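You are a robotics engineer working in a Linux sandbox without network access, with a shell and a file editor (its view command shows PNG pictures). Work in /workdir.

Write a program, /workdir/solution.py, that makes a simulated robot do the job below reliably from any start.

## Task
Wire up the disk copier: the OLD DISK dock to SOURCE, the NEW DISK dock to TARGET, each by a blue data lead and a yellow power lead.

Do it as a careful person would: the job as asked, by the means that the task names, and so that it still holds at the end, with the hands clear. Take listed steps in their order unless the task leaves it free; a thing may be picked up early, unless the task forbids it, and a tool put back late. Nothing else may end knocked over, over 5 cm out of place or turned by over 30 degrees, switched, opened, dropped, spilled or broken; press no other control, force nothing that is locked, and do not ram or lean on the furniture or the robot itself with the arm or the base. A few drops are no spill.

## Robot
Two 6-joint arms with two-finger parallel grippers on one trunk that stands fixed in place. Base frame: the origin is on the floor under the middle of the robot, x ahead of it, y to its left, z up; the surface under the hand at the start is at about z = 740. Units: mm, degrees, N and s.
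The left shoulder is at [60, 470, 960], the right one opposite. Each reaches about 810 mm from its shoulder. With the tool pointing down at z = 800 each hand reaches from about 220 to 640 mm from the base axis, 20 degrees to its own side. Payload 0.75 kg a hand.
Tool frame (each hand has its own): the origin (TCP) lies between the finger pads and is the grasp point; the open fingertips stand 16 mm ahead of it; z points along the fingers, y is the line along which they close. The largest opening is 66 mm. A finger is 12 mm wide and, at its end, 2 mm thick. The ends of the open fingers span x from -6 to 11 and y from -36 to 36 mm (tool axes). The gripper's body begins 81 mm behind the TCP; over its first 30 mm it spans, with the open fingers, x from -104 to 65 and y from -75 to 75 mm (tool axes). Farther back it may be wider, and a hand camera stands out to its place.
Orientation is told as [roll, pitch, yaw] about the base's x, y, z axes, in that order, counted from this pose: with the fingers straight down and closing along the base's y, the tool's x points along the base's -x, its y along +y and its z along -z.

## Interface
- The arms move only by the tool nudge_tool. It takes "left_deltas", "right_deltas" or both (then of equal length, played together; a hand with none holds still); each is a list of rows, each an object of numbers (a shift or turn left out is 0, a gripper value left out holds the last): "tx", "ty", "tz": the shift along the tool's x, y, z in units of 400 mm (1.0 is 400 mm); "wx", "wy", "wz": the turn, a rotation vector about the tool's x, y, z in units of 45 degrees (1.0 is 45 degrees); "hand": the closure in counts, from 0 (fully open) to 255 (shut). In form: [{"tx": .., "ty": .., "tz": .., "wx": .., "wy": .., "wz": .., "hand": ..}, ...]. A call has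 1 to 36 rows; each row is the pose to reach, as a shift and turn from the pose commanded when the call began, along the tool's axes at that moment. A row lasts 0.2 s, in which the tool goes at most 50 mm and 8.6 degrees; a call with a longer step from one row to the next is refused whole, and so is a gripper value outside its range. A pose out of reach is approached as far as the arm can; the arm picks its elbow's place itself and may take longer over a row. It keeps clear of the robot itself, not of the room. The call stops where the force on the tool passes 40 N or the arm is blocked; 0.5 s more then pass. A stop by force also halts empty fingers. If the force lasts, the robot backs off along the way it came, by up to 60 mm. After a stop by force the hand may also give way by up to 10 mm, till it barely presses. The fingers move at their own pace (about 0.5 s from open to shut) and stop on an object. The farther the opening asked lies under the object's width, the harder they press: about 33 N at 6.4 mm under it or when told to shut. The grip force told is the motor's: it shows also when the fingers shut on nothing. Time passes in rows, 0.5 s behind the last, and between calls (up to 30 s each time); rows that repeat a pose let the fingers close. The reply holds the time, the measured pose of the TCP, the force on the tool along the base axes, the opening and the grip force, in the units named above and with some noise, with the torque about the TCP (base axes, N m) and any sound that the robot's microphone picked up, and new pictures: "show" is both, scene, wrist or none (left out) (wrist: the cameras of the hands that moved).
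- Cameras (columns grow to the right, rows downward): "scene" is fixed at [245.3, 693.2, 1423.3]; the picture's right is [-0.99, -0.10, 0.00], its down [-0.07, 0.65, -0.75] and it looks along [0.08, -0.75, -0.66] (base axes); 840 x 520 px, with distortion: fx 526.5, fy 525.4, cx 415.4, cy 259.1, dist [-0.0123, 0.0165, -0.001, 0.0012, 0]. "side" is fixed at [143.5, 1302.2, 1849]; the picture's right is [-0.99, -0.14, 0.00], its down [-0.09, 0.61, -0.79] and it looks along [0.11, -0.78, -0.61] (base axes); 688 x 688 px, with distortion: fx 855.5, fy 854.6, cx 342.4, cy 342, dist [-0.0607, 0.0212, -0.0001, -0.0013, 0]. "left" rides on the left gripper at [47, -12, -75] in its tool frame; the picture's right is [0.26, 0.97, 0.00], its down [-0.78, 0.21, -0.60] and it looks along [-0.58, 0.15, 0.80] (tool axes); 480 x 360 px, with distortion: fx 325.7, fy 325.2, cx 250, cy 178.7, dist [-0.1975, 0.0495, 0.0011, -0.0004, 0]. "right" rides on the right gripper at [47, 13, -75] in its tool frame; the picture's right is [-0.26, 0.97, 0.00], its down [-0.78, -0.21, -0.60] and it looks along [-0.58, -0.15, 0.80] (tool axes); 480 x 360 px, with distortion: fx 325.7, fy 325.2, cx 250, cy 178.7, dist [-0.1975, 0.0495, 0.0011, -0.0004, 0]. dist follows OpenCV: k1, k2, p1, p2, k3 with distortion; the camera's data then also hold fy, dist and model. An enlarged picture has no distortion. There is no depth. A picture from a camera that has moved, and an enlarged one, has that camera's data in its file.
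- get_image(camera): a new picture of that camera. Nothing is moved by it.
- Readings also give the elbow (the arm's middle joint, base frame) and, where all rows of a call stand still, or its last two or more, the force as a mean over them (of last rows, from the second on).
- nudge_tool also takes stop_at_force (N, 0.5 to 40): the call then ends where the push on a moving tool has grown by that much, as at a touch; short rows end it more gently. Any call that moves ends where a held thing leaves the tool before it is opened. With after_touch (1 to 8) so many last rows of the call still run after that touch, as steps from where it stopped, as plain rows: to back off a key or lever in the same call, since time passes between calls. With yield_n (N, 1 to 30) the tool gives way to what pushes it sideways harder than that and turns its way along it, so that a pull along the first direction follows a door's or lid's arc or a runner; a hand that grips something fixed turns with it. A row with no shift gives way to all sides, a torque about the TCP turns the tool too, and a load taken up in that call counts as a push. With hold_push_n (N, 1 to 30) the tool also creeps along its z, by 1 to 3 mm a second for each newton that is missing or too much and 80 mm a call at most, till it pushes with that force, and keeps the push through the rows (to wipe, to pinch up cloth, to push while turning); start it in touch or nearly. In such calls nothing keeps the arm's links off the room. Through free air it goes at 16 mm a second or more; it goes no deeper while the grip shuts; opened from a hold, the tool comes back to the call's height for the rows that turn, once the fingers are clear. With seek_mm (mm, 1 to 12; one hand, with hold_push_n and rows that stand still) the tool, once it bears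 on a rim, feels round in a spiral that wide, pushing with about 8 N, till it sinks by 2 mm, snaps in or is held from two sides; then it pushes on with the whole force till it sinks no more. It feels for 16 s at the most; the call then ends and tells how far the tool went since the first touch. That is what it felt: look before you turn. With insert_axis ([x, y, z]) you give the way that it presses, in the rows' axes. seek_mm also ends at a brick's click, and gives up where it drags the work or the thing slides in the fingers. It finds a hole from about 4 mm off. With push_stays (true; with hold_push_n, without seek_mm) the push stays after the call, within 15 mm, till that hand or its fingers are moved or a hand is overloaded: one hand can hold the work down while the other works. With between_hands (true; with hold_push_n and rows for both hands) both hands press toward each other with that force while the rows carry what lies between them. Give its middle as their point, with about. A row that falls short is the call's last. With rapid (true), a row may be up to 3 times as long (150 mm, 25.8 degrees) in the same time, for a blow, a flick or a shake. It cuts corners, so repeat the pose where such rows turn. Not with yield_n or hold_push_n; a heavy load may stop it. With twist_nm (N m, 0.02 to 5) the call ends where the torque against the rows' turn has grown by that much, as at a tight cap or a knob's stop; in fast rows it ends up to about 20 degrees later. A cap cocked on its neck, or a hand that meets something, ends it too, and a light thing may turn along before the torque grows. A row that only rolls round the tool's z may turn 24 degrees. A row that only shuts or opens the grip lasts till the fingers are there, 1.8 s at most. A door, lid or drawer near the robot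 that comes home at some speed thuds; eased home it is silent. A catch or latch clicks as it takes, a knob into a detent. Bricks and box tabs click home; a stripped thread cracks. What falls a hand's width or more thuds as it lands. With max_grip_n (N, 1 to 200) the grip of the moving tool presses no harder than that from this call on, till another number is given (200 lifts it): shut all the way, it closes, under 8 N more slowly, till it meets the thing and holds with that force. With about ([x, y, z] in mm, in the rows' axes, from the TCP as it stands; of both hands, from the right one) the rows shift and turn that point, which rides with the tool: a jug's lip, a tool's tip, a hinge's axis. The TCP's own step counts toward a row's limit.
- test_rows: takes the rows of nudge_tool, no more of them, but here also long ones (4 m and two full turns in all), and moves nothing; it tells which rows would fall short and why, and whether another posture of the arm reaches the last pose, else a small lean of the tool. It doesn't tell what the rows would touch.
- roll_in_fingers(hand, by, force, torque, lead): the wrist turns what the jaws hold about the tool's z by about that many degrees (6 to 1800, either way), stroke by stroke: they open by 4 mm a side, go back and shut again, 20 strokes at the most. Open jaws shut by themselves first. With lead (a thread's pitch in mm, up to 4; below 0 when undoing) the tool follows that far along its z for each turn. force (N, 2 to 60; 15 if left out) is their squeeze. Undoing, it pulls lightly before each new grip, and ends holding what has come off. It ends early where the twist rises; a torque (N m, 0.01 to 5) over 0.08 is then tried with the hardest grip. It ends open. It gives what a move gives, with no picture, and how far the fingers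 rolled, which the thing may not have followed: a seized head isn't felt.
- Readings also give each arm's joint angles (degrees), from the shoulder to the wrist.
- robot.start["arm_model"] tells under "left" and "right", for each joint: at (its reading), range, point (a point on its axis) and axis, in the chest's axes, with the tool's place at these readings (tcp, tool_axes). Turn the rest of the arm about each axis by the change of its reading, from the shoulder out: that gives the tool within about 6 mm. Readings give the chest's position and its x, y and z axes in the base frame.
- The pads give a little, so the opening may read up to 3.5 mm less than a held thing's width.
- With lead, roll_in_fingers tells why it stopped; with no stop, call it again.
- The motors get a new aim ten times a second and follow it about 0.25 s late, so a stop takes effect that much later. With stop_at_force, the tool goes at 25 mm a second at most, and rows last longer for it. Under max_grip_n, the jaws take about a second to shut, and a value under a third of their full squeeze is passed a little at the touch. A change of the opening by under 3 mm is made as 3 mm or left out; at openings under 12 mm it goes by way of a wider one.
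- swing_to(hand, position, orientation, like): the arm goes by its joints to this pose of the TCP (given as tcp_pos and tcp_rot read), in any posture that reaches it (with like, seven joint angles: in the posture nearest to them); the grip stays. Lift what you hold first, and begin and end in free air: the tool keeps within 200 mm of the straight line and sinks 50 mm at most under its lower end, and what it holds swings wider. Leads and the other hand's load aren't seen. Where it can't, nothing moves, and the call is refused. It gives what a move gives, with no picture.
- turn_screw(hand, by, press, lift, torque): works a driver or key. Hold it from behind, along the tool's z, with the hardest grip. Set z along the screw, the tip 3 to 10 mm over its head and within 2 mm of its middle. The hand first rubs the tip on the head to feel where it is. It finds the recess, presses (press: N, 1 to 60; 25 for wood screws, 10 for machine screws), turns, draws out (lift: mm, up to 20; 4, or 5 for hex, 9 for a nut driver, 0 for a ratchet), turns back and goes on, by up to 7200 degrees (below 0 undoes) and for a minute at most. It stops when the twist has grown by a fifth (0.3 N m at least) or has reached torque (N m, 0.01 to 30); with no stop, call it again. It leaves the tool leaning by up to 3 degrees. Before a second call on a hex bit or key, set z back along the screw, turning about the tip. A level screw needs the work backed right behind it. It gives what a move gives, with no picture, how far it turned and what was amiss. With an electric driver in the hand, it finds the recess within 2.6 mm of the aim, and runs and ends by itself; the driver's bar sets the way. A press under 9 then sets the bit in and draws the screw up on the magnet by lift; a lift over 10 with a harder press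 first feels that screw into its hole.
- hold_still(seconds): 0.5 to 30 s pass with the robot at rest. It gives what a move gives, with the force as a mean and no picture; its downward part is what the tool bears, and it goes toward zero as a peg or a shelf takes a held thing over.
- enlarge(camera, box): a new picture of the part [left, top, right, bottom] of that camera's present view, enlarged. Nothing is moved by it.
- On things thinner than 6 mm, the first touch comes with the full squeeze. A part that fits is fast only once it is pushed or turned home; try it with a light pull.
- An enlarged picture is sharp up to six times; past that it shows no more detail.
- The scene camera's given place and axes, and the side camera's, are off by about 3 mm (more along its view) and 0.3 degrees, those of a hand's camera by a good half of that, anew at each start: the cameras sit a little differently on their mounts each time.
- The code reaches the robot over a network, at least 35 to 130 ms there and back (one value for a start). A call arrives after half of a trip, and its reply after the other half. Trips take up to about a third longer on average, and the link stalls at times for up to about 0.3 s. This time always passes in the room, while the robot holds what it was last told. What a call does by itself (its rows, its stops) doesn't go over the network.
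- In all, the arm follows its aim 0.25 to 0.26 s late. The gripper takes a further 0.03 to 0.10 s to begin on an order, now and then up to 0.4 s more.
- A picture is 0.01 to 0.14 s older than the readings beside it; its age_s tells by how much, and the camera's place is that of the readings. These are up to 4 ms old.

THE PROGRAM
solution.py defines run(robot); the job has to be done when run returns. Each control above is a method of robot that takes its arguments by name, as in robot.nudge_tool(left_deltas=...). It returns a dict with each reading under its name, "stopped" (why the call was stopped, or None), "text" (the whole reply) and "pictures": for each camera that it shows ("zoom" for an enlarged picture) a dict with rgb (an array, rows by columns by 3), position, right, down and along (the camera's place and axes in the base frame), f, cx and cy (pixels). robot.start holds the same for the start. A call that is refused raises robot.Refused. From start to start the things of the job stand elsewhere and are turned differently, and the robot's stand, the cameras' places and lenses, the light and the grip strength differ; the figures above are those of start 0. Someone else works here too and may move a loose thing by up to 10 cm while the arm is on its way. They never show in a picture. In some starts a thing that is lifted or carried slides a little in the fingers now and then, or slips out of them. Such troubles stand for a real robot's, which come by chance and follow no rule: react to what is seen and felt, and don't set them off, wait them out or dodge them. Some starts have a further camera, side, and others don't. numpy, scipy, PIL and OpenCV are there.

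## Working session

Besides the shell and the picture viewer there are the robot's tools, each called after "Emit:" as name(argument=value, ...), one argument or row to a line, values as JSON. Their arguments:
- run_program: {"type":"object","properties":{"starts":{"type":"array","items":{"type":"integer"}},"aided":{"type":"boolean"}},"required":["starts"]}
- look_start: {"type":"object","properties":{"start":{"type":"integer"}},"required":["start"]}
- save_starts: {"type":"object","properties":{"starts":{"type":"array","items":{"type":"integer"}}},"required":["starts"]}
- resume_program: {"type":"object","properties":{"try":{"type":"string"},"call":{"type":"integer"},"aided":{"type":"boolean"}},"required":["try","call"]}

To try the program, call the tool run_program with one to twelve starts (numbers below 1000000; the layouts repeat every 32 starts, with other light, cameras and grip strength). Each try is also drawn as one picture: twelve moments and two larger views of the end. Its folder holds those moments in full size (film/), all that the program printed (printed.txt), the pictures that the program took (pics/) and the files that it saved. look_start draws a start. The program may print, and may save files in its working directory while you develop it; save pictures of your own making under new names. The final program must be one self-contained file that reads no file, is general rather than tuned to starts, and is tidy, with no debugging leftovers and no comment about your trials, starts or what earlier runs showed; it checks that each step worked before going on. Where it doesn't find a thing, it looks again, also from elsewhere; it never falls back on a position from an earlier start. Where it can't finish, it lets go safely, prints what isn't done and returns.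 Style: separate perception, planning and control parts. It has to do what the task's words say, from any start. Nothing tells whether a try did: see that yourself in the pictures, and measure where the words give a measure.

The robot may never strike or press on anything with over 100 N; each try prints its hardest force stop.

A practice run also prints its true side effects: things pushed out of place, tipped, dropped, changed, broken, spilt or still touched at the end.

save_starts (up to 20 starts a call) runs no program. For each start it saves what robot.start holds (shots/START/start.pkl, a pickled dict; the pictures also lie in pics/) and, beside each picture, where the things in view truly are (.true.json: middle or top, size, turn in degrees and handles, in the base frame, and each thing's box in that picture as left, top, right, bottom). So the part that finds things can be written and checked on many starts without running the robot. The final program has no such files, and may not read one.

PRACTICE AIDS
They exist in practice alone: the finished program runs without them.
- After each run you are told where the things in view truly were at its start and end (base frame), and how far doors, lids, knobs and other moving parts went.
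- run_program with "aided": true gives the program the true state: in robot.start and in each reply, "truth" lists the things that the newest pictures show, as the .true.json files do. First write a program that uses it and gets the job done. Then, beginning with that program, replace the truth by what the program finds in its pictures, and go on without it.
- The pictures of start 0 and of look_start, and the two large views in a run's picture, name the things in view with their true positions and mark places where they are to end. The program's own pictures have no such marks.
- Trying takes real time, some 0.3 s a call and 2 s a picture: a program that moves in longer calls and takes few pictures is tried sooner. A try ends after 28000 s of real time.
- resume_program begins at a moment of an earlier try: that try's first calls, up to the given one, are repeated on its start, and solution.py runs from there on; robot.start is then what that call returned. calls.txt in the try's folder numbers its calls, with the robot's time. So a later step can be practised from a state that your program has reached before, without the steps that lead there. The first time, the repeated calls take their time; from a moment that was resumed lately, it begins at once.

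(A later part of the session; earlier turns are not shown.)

Emit:
run_program(
  starts=[12,24,9,13,14,16],
)

```text
start 12: the program ran to its end; ended at 632 s after 521 calls; force stops 1, the hardest at 40 N; side effects: none; picture: runs/021_start12/film.png
truly, at the start (base frame, mm): blue data lead middle [346.0, 63.0, 743.0]; blue data plug middle [434.0, 147.0, 745.0], turned -76.0 degrees; blue data plug middle [463.0, 30.0, 745.0], turned -76.0 degrees; blue data lead middle [322.0, -127.0, 743.0]; blue data plug middle [388.0, -26.0, 745.0], turned -63.0 degrees; blue data plug middle [443.0, -133.0, 745.0], turned -63.0 degrees; yellow power lead middle [321.0, 151.0, 744.0]; yellow power plug middle [418.0, 223.0, 745.0], turned -83.0 degrees; yellow power plug middle [432.0, 104.0, 745.0], turned -83.0 degrees; yellow power lead middle [248.0, -175.0, 743.0]; yellow power plug middle [358.0, -123.0, 746.0], turned -95.0 degrees; yellow power plug middle [349.0, -243.0, 745.0], turned -94.0 degrees
truly, at the end (base frame, mm): blue data lead middle [405.0, 136.0, 782.0]; blue data plug middle [494.0, 260.0, 792.0], turned -89.0 degrees; blue data plug middle [494.0, 18.0, 792.0], turned -90.0 degrees; blue data lead middle [408.0, -159.0, 774.0]; blue data plug middle [494.0, -38.0, 792.0], turned -89.0 degrees; blue data plug middle [494.0, -280.0, 792.0], turned -90.0 degrees; yellow power lead middle [404.0, 129.0, 772.0]; yellow power plug middle [495.0, 210.0, 792.0], turned -90.0 degrees; yellow power plug middle [495.0, 70.0, 791.0], turned -90.0 degrees; yellow power lead middle [395.0, -161.0, 767.0]; yellow power plug middle [495.0, -90.0, 792.0], turned -90.0 degrees; yellow power plug middle [494.0, -230.0, 792.0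], turned -90.0 degrees; vented base cover middle [210.0, 525.0, 747.0], turned -90.0 degrees
Trying again: something is in the fingers' way
All four leads are plugged in.
pO pS dO pT pN dT dN dm dS real 720 s

start 24: the program ran to its end; ended at 576 s after 462 calls; force stops 0; side effects: none; picture: runs/021_start24/film.png
truly, at the start (base frame, mm): blue data lead middle [245.0, 169.0, 743.0]; blue data plug middle [365.0, 183.0, 745.0], turned -113.0 degrees; blue data plug middle [318.0, 73.0, 745.0], turned -113.0 degrees; blue data lead middle [245.0, -75.0, 743.0]; blue data plug middle [323.0, 17.0, 745.0], turned -70.0 degrees; blue data plug middle [364.0, -96.0, 745.0], turned -70.0 degrees; yellow power lead middle [317.0, 367.0, 743.0]; yellow power plug middle [436.0, 388.0, 745.0], turned -110.0 degrees; yellow power plug middle [395.0, 275.0, 745.0], turned -110.0 degrees; yellow power lead middle [267.0, -273.0, 743.0]; yellow power plug middle [327.0, -168.0, 745.0], turned -59.0 degrees; yellow power plug middle [388.0, -272.0, 745.0], turned -59.0 degrees
truly, at the end (base frame, mm): blue data lead middle [358.0, 189.0, 773.0]; blue data plug middle [444.0, 310.0, 792.0], turned -90.0 degrees; blue data plug middle [444.0, 68.0, 792.0], turned -91.0 degrees; blue data lead middle [358.0, -110.0, 775.0]; blue data plug middle [444.0, 11.0, 792.0], turned -88.0 degrees; blue data plug middle [444.0, -230.0, 793.0], turned -90.0 degrees; yellow power lead middle [345.0, 191.0, 766.0]; yellow power plug middle [444.0, 260.0, 792.0], turned -90.0 degrees; yellow power plug middle [445.0, 120.0, 792.0], turned -90.0 degrees; yellow power lead middle [345.0, -111.0, 768.0]; yellow power plug middle [445.0, -40.0, 792.0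], turned -90.0 degrees; yellow power plug middle [445.0, -180.0, 792.0], turned -90.0 degrees; blue screw stand middle [320.0, 610.0, 745.0], turned -90.0 degrees; vented base cover middle [160.0, 575.0, 747.0], turned -90.0 degrees; electric cross screwdriver middle [379.0, 800.0, 899.0], turned -90.0 degrees; way bar (green end pushed in: it drives in; red: o middle [374.0, 800.0, 848.0], slid to 5.0 (shut -5.0, open 5.0)
truly, parts that move: way bar (green end pushed in: it drives in; red: o slides from -5 (shut) to 5 (open) mm: 5 at the start, 5 to 5 on the way, 5 at the end
All four leads are plugged in.
pS pm pO dS x dO pT pN dT dN real 622 s

start 9: the program ran to its end; ended at 532 s after 430 calls; force stops 0; side effects: none; picture: runs/021_start9/film.png
truly, at the start (base frame, mm): blue data lead middle [312.0, 96.0, 744.0]; blue data plug middle [419.0, 155.0, 745.0], turned -92.0 degrees; blue data plug middle [415.0, 33.0, 745.0], turned -91.0 degrees; blue data lead middle [310.0, -67.0, 743.0]; blue data plug middle [422.0, -21.0, 745.0], turned -97.0 degrees; blue data plug middle [406.0, -140.0, 745.0], turned -97.0 degrees; yellow power lead middle [365.0, 191.0, 743.0]; yellow power plug middle [483.0, 213.0, 745.0], turned -108.0 degrees; yellow power plug middle [445.0, 99.0, 745.0], turned -108.0 degrees; yellow power lead middle [256.0, -171.0, 743.0]; yellow power plug middle [358.0, -105.0, 746.0], turned -86.0 degrees; yellow power plug middle [364.0, -225.0, 745.0], turned -87.0 degrees
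truly, at the end (base frame, mm): blue data lead middle [406.0, 139.0, 776.0]; blue data plug middle [494.0, 259.0, 792.0], turned -88.0 degrees; blue data plug middle [494.0, 18.0, 792.0], turned -91.0 degrees; blue data lead middle [407.0, -159.0, 775.0]; blue data plug middle [493.0, -38.0, 792.0], turned -89.0 degrees; blue data plug middle [494.0, -280.0, 793.0], turned -90.0 degrees; yellow power lead middle [395.0, 138.0, 767.0]; yellow power plug middle [494.0, 210.0, 793.0], turned -90.0 degrees; yellow power plug middle [494.0, 70.0, 792.0], turned -90.0 degrees; yellow power lead middle [395.0, -161.0, 768.0]; yellow power plug middle [495.0, -90.0, 792.0], turned -90.0 degrees; yellow power plug middle [494.0, -230.0, 792.0], turned -90.0 degrees; vented base cover middle [210.0, 525.0, 747.0], turned -90.0 degrees
All four leads are plugged in.
dO dS pS pO pT pN dT dN real 594 s

start 13: the program ran to its end; ended at 667 s after 530 calls; force stops 0; side effects: none; picture: runs/021_start13/film.png
truly, at the start (base frame, mm): blue data lead middle [338.0, -53.0, 743.0]; blue data plug middle [425.0, 31.0, 745.0], turned -78.0 degrees; blue data plug middle [454.0, -86.0, 745.0], turned -76.0 degrees; blue data lead middle [290.0, -50.0, 744.0]; blue data plug middle [405.0, -14.0, 745.0], turned -100.0 degrees; blue data plug middle [380.0, -129.0, 745.0], turned -102.0 degrees; yellow power lead middle [292.0, 208.0, 743.0]; yellow power plug middle [353.0, 313.0, 745.0], turned -60.0 degrees; yellow power plug middle [413.0, 209.0, 745.0], turned -60.0 degrees; yellow power lead middle [260.0, -210.0, 742.0]; yellow power plug middle [378.0, -183.0, 745.0], turned -107.0 degrees; yellow power plug middle [344.0, -298.0, 745.0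], turned -107.0 degrees
truly, at the end (base frame, mm): blue data lead middle [407.0, 137.0, 777.0]; blue data plug middle [494.0, 259.0, 792.0], turned -87.0 degrees; blue data plug middle [494.0, 18.0, 793.0], turned -90.0 degrees; blue data lead middle [409.0, -158.0, 771.0]; blue data plug middle [494.0, -39.0, 792.0], turned -89.0 degrees; blue data plug middle [494.0, -280.0, 792.0], turned -91.0 degrees; yellow power lead middle [395.0, 140.0, 767.0]; yellow power plug middle [495.0, 210.0, 792.0], turned -90.0 degrees; yellow power plug middle [494.0, 70.0, 792.0], turned -90.0 degrees; yellow power lead middle [395.0, -163.0, 768.0]; yellow power plug middle [494.0, -90.0, 793.0], turned -89.0 degrees; yellow power plug middle [495.0, -230.0, 792.0], turned -90.0 degrees; vented base cover middle [210.0, 525.0, 747.0], turned -90.0 degrees; blue screw stand middle [370.0, 560.0, 745.0], turned -90.0 degrees; electric cross screwdriver middle [429.0, 750.0, 899.0], turned -90.0 degrees; way bar (green end pushed in: it drives in; red: o middle [424.0, 750.0, 848.0], slid to 5.0 (shut -5.0, open 5.0)
truly, parts that move: way bar (green end pushed in: it drives in; red: o slides from -5 (shut) to 5 (open) mm: 5 at the start, 5 to 5 on the way, 5 at the end
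Trying again: held like this, the plug can't go in
All four leads are plugged in.
pS pO dT dN dN dm dO dS pN pT real 713 s

start 14: the program ran to its end; ended at 582 s after 463 calls; force stops 0; side effects: none; picture: runs/021_start14/film.png
truly, at the start (base frame, mm): blue data lead middle [330.0, 127.0, 743.0]; blue data plug middle [450.0, 118.0, 745.0], turned -124.0 degrees; blue data plug middle [384.0, 19.0, 745.0], turned -124.0 degrees; blue data lead middle [351.0, -90.0, 743.0]; blue data plug middle [459.0, -37.0, 745.0], turned -94.0 degrees; blue data plug middle [451.0, -157.0, 745.0], turned -94.0 degrees; yellow power lead middle [337.0, 312.0, 743.0]; yellow power plug middle [456.0, 331.0, 745.0], turned -111.0 degrees; yellow power plug middle [414.0, 219.0, 745.0], turned -111.0 degrees; yellow power lead middle [277.0, -166.0, 744.0]; yellow power plug middle [371.0, -89.0, 746.0], turned -81.0 degrees; yellow power plug middle [390.0, -208.0, 745.0], turned -81.0 degrees; cover screw middle [370.0, 515.0, 752.0], turned -90.0 degrees
truly, at the end (base frame, mm): blue data lead middle [408.0, 139.0, 774.0]; blue data plug middle [494.0, 260.0, 793.0], turned -90.0 degrees; blue data plug middle [493.0, 18.0, 792.0], turned -91.0 degrees; blue data lead middle [408.0, -159.0, 774.0]; blue data plug middle [494.0, -38.0, 793.0], turned -89.0 degrees; blue data plug middle [494.0, -280.0, 792.0], turned -90.0 degrees; yellow power lead middle [395.0, 141.0, 767.0]; yellow power plug middle [495.0, 210.0, 792.0], turned -90.0 degrees; yellow power plug middle [494.0, 70.0, 792.0], turned -90.0 degrees; yellow power lead middle [395.0, -161.0, 767.0]; yellow power plug middle [495.0, -90.0, 792.0], turned -90.0 degrees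; yellow power plug middle [494.0, -230.0, 792.0], turned -90.0 degrees; vented base cover middle [210.0, 525.0, 747.0], turned -90.0 degrees; blue screw stand middle [370.0, 560.0, 745.0], turned -90.0 degrees; electric cross screwdriver middle [429.0, 750.0, 899.0], turned -90.0 degrees; way bar (green end pushed in: it drives in; red: o middle [424.0, 750.0, 848.0], slid to 5.0 (shut -5.0, open 5.0)
truly, parts that move: electric cross screwdriver shaft turns from 0 (shut) to 360 (open) degrees: 0 at the start, 0 to 0 on the way, 0 at the end; way bar (green end pushed in: it drives in; red: o slides from -5 (shut) to 5 (open) mm: 5 at the start, 5 to 5 on the way, 5 at the end
All four leads are plugged in.
pS pO dS dO pT pN dT dN real 639 s

start 16: the program ran to its end; ended at 663 s after 534 calls; force stops 0; side effects: none; picture: runs/021_start16/film.png
truly, at the start (base frame, mm): blue data lead middle [343.0, 6.0, 743.0]; blue data plug middle [436.0, 83.0, 745.0], turned -81.0 degrees; blue data plug middle [456.0, -36.0, 745.0], turned -80.0 degrees; blue data lead middle [334.0, -56.0, 744.0]; blue data plug middle [433.0, 11.0, 745.0], turned -86.0 degrees; blue data plug middle [443.0, -109.0, 745.0], turned -86.0 degrees; yellow power lead middle [324.0, 247.0, 743.0]; yellow power plug middle [439.0, 282.0, 745.0], turned -103.0 degrees; yellow power plug middle [412.0, 165.0, 745.0], turned -103.0 degrees; yellow power lead middle [287.0, -224.0, 743.0]; yellow power plug middle [371.0, -137.0, 745.0], turned -74.0 degrees; yellow power plug middle [404.0, -252.0, 745.0], turned -74.0 degrees
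truly, at the end (base frame, mm): blue data lead middle [407.0, 190.0, 777.0]; blue data plug middle [494.0, 310.0, 793.0], turned -90.0 degrees; blue data plug middle [494.0, 69.0, 792.0], turned -91.0 degrees; blue data lead middle [408.0, -102.0, 772.0]; blue data plug middle [494.0, 11.0, 792.0], turned -87.0 degrees; blue data plug middle [494.0, -230.0, 792.0], turned -92.0 degrees; yellow power lead middle [395.0, 190.0, 767.0]; yellow power plug middle [494.0, 260.0, 792.0], turned -90.0 degrees; yellow power plug middle [495.0, 120.0, 792.0], turned -90.0 degrees; yellow power lead middle [394.0, -109.0, 769.0]; yellow power plug middle [495.0, -40.0, 792.0], turned -90.0 degrees; yellow power plug middle [494.0, -180.0, 792.0], turned -91.0 degrees; vented base cover middle [210.0, 575.0, 747.0], turned -90.0 degrees; blue screw stand middle [370.0, 610.0, 745.0], turned -90.0 degrees; electric cross screwdriver middle [429.0, 800.0, 899.0], turned -90.0 degrees
All four leads are plugged in.
pS pO dT dN x dm dS x dO x pT pN real 749 s
```

```bash
cd /workdir && cp -r src bak/src021 2>/dev/null; ls; wc -l src/*.py dev/*.py; ls runs | tail -20
```

```text
__pycache__
bak
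build.sh
dev
pics
runs
shots
solution.py
src
start0
tools
v.png
v1.png
view
   145 src/a_geometry.py
   198 src/b_models.py
   194 src/c_vision.py
   145 src/d_world.py
   206 src/e_plugs.py
   280 src/f_table.py
   326 src/g_planning.py
   179 src/h_control.py
   227 src/i_skills.py
   177 src/j_job.py
    21 dev/an1.py
    68 dev/an2.py
    23 dev/an3.py
    19 dev/an4.py
    32 dev/an5.py
    17 dev/an6.py
    54 dev/an7.py
    38 dev/an8.py
    33 dev/base.py
    79 dev/common.py
    20 dev/dbg.py
    15 dev/e1.py
    13 dev/e10.py
    14 dev/e2.py
    21 dev/e3.py
    39 dev/e4.py
    18 dev/e5.py
    12 dev/e6.py
    17 dev/e7.py
    20 dev/e8.py
     9 dev/e9.py
   158 dev/face0.py
    66 dev/hooks.py
    18 dev/res.py
  2901 total
013_start7
014_start7
015_start7
016_start7
017_start7
018_start7
019_start1
019_start3
020_start10
020_start12
020_start2
020_start24
020_start31
020_start8
021_start12
021_start13
021_start14
021_start16
021_start24
021_start9
```

```bash
cd /workdir && cat src/a_geometry.py src/b_models.py
```

```text
"""Wires up the disk copier: OLD DISK to SOURCE and NEW DISK to TARGET, by data and power leads.

Parts: geometry, models of the things, perception, planning, control, and the job itself.
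Units are mm, N and radians unless a name or a call says degrees.
"""
import itertools
from collections import Counter
from contextlib import suppress
from dataclasses import dataclass, replace

import cv2
import numpy as np
from scipy import ndimage
from scipy.spatial.transform import Rotation

# ======================================================================================
# Geometry
# ======================================================================================

DEG = np.pi / 180
EX, EY, EZ = np.eye(3)
TOOL_DOWN = np.diag([-1.0, 1.0, -1.0])


def turn(vector):
    """The rotation matrix of a rotation vector."""
    return cv2.Rodrigues(np.asarray(vector, float))[0]


def turn_vector(matrix):
    return Rotation.from_matrix(matrix).as_rotvec()


def squared_up(matrix):
    """The rotation nearest to a matrix of rounded axes."""
    u, _, v = np.linalg.svd(np.asarray(matrix, float))
    return u @ v


def cross_matrix(v):
    return np.array([[0, -v[2], v[1]], [v[2], 0, -v[0]], [-v[1], v[0], 0]])


def unit(v):
    return v / max(np.linalg.norm(v), 1e-9)


def wrapped(angle):
    return (angle + np.pi) % (2 * np.pi) - np.pi


class Pose:
    """A rigid frame: axes R (as columns) and origin p."""

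    def __init__(self, R=None, p=(0.0, 0.0, 0.0)):
        self.R = np.eye(3) if R is None else R
        self.p = np.array(p, float)

    @staticmethod
    def from_reading(position, degrees):
        return Pose(Rotation.from_euler("xyz", degrees, degrees=True).as_matrix() @ TOOL_DOWN, position)

    def reading(self):
        return self.p.tolist(), Rotation.from_matrix(self.R @ TOOL_DOWN).as_euler("xyz", degrees=True).tolist()

    def __matmul__(self, other):
        return Pose(self.R @ other.R, self.R @ other.p + self.p)

    def __call__(self, points):
        return np.asarray(points, float) @ self.R.T + self.p

    def inverse(self):
        return Pose(self.R.T, -self.R.T @ self.p)

    def moved(self, twist):
        """Shifted by twist[:3] and turned by twist[3:] about its own origin, along the outer axes."""
        return Pose(turn(twist[3:]) @ self.R, self.p + twist[:3])

    def shifted(self, shift):
        return Pose(self.R, self.p + shift)

    def twist_to(self, other):
        return np.r_[other.p - self.p, turn_vector(other.R @ self.R.T)]


def tool_pose(position, lean=0.0, yaw=0.0):
    """A tool whose fingers lean forward from straight down, heading along yaw."""
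    return Pose(turn(EZ * yaw) @ turn(-EY * lean) @ TOOL_DOWN, position)


def carried_twist(origin, point):
    """Maps a twist about origin to the same motion told as a twist about point."""
    matrix = np.eye(6)
    matrix[:3, 3:] = -cross_matrix(point - origin)
    return matrix


class Kinematics:
    """One arm's chain of six joints, in the base frame."""

    def __init__(self, start, side):
        model = start["arm_model"][side]
        chest = Pose(squared_up(np.transpose(start["chest axes"])), start["chest position"])
        self.used = [i for i, axis in enumerate(model["axis"]) if np.linalg.norm(axis) > 0.5]
        self.zero = np.radians(model["at"])[self.used]
        self.limits = np.radians(model["range"])[self.used]
        self.points = chest(model["point"])[self.used]
        self.axes = np.array([unit(chest.R @ model["axis"][i]) for i in self.used])
        self.tool = chest @ Pose(squared_up(np.transpose(model["tool_axes"])), model["tcp"])

    def forward(self, joints):
        """The tool's pose and the Jacobian."""
        frame, points, axes = Pose(), [], []
        for point, axis, angle in zip(self.points, self.axes, joints - self.zero):
            points.append(frame(point))
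            axes.append(frame.R @ axis)
            R = turn(axis * angle)
            frame = frame @ Pose(R, point - R @ point)
        tool = frame @ self.tool
        return tool, np.r_[np.cross(axes, tool.p - points).T, np.transpose(axes)]

    def within_range(self, joints, margin):
        return np.clip(joints, self.limits[:, 0] + margin, self.limits[:, 1] - margin)

    def inverse(self, pose, joints):
        """The joint angles for a pose, in the posture of the given ones."""
        weights = np.array([1, 1, 1, 200, 200, 200])
        for _ in range(40):
            tool, jacobian = self.forward(joints)
            A = jacobian * weights[:, None]
            step = np.linalg.solve(A.T @ A + np.eye(6), A.T @ (tool.twist_to(pose) * weights))
            joints = joints + step * min(1.0, 0.3 / (np.abs(step).max() + 1e-12))
            if np.abs(step).max() < 1e-6:
                break
        return joints

    def fit(self, pose, degrees):
        """The joint angles that best agree with both the rounded pose and the rounded angles."""
        joints = np.radians(degrees)[self.used]
        tool, jacobian = self.forward(joints)
        weights = np.array([1, 1, 1, 1 / DEG, 1 / DEG, 1 / DEG])
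        A = jacobian * weights[:, None]
        return joints + np.linalg.solve(A.T @ A + np.eye(6) / DEG ** 2, A.T @ (tool.twist_to(pose) * weights))


# ======================================================================================
# Models of the things
# ======================================================================================

TABLE_Z = 740.0
SOCKET_HEIGHT = 52.7


def arc(x, y, rx, ry, first, last, count=14):
    t = np.radians(np.linspace(first, last, count))
    c, s = (np.sign(v) * np.abs(v) ** 0.9 for v in (np.cos(t), np.sin(t)))
    return list(zip(x + rx * c, y + ry * s))


# The strokes of each capital letter in a unit square.
GLYPHS = {
    "A": [[(0, -.05), (.5, 1.03), (1, -.05)], [(.17, .3), (.83, .3)]],
    "C": [arc(.52, .5, .52, .51, 32, 328, 24)],
    "D": [[(0, 0), (0, 1)] + arc(.4, .5, .6, .5, 90, -90) + [(0, 0)]],
    "E": [[(1, 0), (0, 0), (0, 1), (.97, 1)], [(0, .52), (.9, .52)]],
    "G": [arc(.52, .5, .52, .51, 34, 315, 24) + [(1, .16), (1, .44), (.6, .44)]],
    "I": [[(.5, 0), (.5, 1)]],
    "K": [[(0, 0), (0, 1)], [(0, .35), (.9, 1)], [(.3, .56), (1, 0)]],
    "L": [[(0, 1), (0, 0), (1, 0)]],
    "N": [[(0, 0), (0, 1), (1, 0), (1, 1)]],
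    "O": [arc(.5, .5, .5, .51, 0, 360, 30)],
    "P": [[(0, 0), (0, 1)] + arc(.55, .71, .45, .29, 90, -90) + [(0, .42)]],
    "R": [[(0, 0), (0, 1)] + arc(.55, .72, .4, .28, 90, -90) + [(0, .44)], [(.52, .44), (1, -.03)]],
    "S": [arc(.5, .76, .46, .25, 20, 255) + arc(.5, .25, .5, .26, 75, -165)],
    "T": [[(0, 1), (1, 1)], [(.5, 1), (.5, 0)]],
    "U": [[(0, 1)] + arc(.5, .35, .5, .36, 180, 360) + [(1, 1)]],
    "W": [[(0, 1.03), (.25, 0), (.5, 1), (.75, 0), (1, 1.03)]],
}

# Each printed word: its foot and head over the table, its stroke, and each letter's left and right.
WORDS = {
    "DATA": (29.1, 37.7, 1.4, [-16.2, -9.1, -7.1, 1.0, 1.6, 8.1, 8.9, 17.0]),
    "POWER": (30.2, 36.4, 1.1, [-17.6, -13.3, -11.4, -5.6, -4.2, 4.2, 5.9, 9.9, 12.4, 17.3]),
    "SOURCE": (76.1, 85.1, 1.8, [-85.5, -78.4, -75.1, -66.5, -62.8, -55.7, -51.4, -43.9, -40.7, -32.5, -29.2, -22.6]),
    "TARGET": (75.8, 85.3, 1.9, [21.5, 29.2, 30.6, 39.7, 43.4, 51.4, 54.8, 64.0, 68.1, 75.1, 78.1, 85.6]),
    "OLD DISK": (69.2, 80.6, 2.7,
                 [-46.0, -34.8, -29.8, -22.2, -17.5, -8.0, 2.5, 12.0, 16.6, 17.3, 21.9, 31.2, 36.0, 45.6]),
    "NEW DISK": (69.4, 80.4, 2.5,
                 [-46.0, -37.2, -31.9, -23.8, -20.5, -4.6, 4.7, 13.8, 18.4, 19.0, 23.5, 32.4, 36.9, 46.2]),
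}


class Face:
    """The printed front of a box, drawn in grey: u runs to the right from its middle, v up from the table."""

    SCALE = 8
    TOP, BOTTOM = 95, 15
    # A socket's mouth stands a little proud of the print, so from above it looks lower than it is.
    HOLE_V = SOCKET_HEIGHT - 0.2

    def __init__(self, half_width, light, words, sockets):
        self.half_width = half_width
        self.sockets = sockets
        ground, self.ink = (200, 40) if light else (40, 200)
        self.canvas = np.full(((self.TOP - self.BOTTOM) * self.SCALE, 2 * half_width * self.SCALE), ground, np.uint8)
        for word in words:
            self._word(word, 0)
        for (_, kind), u in sockets.items():
            self._word(kind.upper(), u)
            if not light:
                self._plate(u, SOCKET_HEIGHT, 12.05, 8.55, 170)
            if kind == "data":
                self._plate(u, self.HOLE_V, 6.7, 2.9, 30)
            else:
                angles = np.linspace(0, 2 * np.pi, 24, endpoint=False)
                self._fill(np.c_[u + 3.27 * np.cos(angles), self.HOLE_V + 3.27 * np.sin(angles)], 30)
        if light:
            frame = np.array([(4.5, 23.0), (103.3, 23.0), (105.3, 25.0), (105.3, 87.5), (103.3, 89.5),
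                              (4.5, 89.5), (2.5, 87.5), (2.5, 25.0), (4.5, 23.0)])
            self._stroke(frame, 0.7)
            self._stroke(frame * [-1, 1], 0.7)
        self.picture = self.canvas.astype(np.float32)

    def _fill(self, corners, shade):
        points = (np.array(corners) * [1, -1] + [self.half_width, self.TOP]) * self.SCALE * 16 - 8
        cv2.fillConvexPoly(self.canvas, np.round(points).astype(np.int32), shade, cv2.LINE_AA, 4)

    def _plate(self, u, v, half_u, half_v, shade):
        half = np.array([half_u, half_v]) - 0.5 / self.SCALE
        self._fill([u, v] + half * [(-1, -1), (1, -1), (1, 1), (-1, 1)], shade)

    def _stroke(self, points, width):
        half = width / 2 - 0.5 / self.SCALE
            if np.hypot(*(b - a)) > 1e-6:
                way = unit(b - a)
                side = np.array([-way[1], way[0]]) * half
                end = way * half * (1 if np.abs(way).max() > 0.999 else 0.3)
                self._fill([a - end + side, b + end + side, b + end - side, a - end - side], self.ink)

    def _word(self, word, u):
        foot, head, width, edges = WORDS[word]
        for letter, left, right in zip(word.replace(" ", ""), edges[::2], edges[1::2]):
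            for line in GLYPHS[letter]:
                self._stroke(np.array(line) * [right - left, head - foot] + [left + u, foot], width)


FACES = {
    "copier": Face(110, True, ["SOURCE", "TARGET"], {("SOURCE", "power"): -80, ("SOURCE", "data"): -28,
                                                     ("TARGET", "data"): 28, ("TARGET", "power"): 80}),
    "old dock": Face(60, False, ["OLD DISK"], {("OLD DISK", "data"): -25, ("OLD DISK", "power"): 25}),
    "new dock": Face(60, False, ["NEW DISK"], {("NEW DISK", "power"): -25, ("NEW DISK", "data"): 25}),
}
# Each box as blocks: how far behind its face they begin and end, their half width and their height.
DOCK_BLOCKS = [(0, 85, 63, 89), (42, 70, 52, 187)]
BLOCKS = {"copier": [(0, 125, 111, 113)], "old dock": DOCK_BLOCKS, "new dock": DOCK_BLOCKS}
# The axes u, v and outward of a face that looks at the robot.
FACE_AXES = np.array([[0.0, 0, -1], [-1, 0, 0], [0, 1, 0]])


def face_with(label):
    """The name of the face on which the sockets with this label are."""
    return next(name for name, face in FACES.items() if (label, "data") in face.sockets)


@dataclass
class PlugShape:
    """A plug about its body's middle: x points to the metal nose, and z is up as it lies flat."""
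    length: float
    width: float
    height: float
    rounding: float
    boot_length: float
    boot_radii: tuple
    nose_length: float
    cord_radius: float

    @property
    def tip(self):
        return EX * (self.length / 2 + self.nose_length)

    @property
    def tail(self):
        return -EX * (self.length / 2 + self.boot_length)

    @property
    def seat(self):
        """Its pose, pushed home, in the axes of a socket's mouth."""
        return Pose(p=-EX * (self.length / 2 - 0.3))

    def body(self):
        a, b = np.meshgrid(np.linspace(0, np.pi / 2, 4), np.linspace(0, np.pi / 2, 4))
        corner = np.c_[(np.cos(a) * np.cos(b)).ravel(), (np.sin(a) * np.cos(b)).ravel(), np.sin(b).ravel()]
        corner = (corner - 1) * self.rounding + np.array([self.length, self.width, self.height]) / 2
        return np.vstack([corner * signs for signs in itertools.product((-1, 1), repeat=3)])

    def boot(self):
        return np.vstack([ring(-self.length / 2, self.boot_radii[0]), ring(self.tail[0], self.boot_radii[1])])

    def cord_stub(self):
        return np.vstack([ring(self.tail[0], self.cord_radius), ring(self.tail[0] - 40, self.cord_radius + 3)])


def ring(x, radius):
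    angles = np.linspace(0, 2 * np.pi, 20, endpoint=False)
    return np.c_[np.full(20, x), radius * np.cos(angles), radius * np.sin(angles)]


PLUGS = {
    "data": PlugShape(30.0, 16.0, 10.0, 2.0, 10.0, (4.0, 2.85), 9.0, 2.2),
    "power": PlugShape(30.0, 11.0, 11.0, 2.0, 10.0, (4.2, 2.6), 10.0, 2.0),
}

CORD_LENGTH = 355.0
# The sockets to be joined, left to right; each pair takes one lead of each kind.
LINKS = (("OLD DISK", "SOURCE"), ("TARGET", "NEW DISK"))
SOCKETS = [(label, kind) for link in LINKS for label in link for kind in PLUGS]

FULL_OPENING = 66.0
# A finger's cross-sections from its tip back: z, the x of its two edges, and its two faces' distance from the pad.
FINGER_SECTIONS = [(16, -6, 8, 0, 2), (-40, -23, 21, 4, 28), (-57, -29, 29, 6, 29)]

# The edges that outline the open fingertips for the left hand's camera, each with its finger on the same side.
FINGER_EDGES = [((-12.4, -36.1, -15.1), (-3.7, -33.9, 16.0)), ((-4.0, -33.1, 16.0), (8.0, -32.9, 16.0)),
                ((8.7, -35.1, 16.3), (13.2, -44.8, -6.2)), ((13.2, 44.9, -6.2), (8.5, 35.0, 16.2)),
                ((8.0, 32.8, 16.1), (-4.0, 33.2, 15.9)), ((-3.2, 34.3, 15.8), (-11.9, 35.7, -15.3))]


def finger_corners(opening, sign):
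    """The corners of one finger, in the tool's axes."""
    return np.array([(x, sign * (opening / 2 + y), z) for z, *edges in FINGER_SECTIONS
                     for x in edges[:2] for y in edges[2:]], float)


def hand_points(opening):
    """Points all over the fingers, their rail and the housings over them, in the tool's axes."""
    parts = [finger_corners(opening, -1), finger_corners(opening, 1)]
    for spans in (((-22, 22), (-77, 77), (-72, -100)), ((-102, -60), (-22, 22), (-91, -130)),
                  ((38, 64), (-25, 25), (-68, -92))):
        parts.append(np.array(list(itertools.product(*spans)), float))
    return np.vstack([np.linspace(a, b, 7) for part in parts for a, b in itertools.combinations(part, 2)])
```

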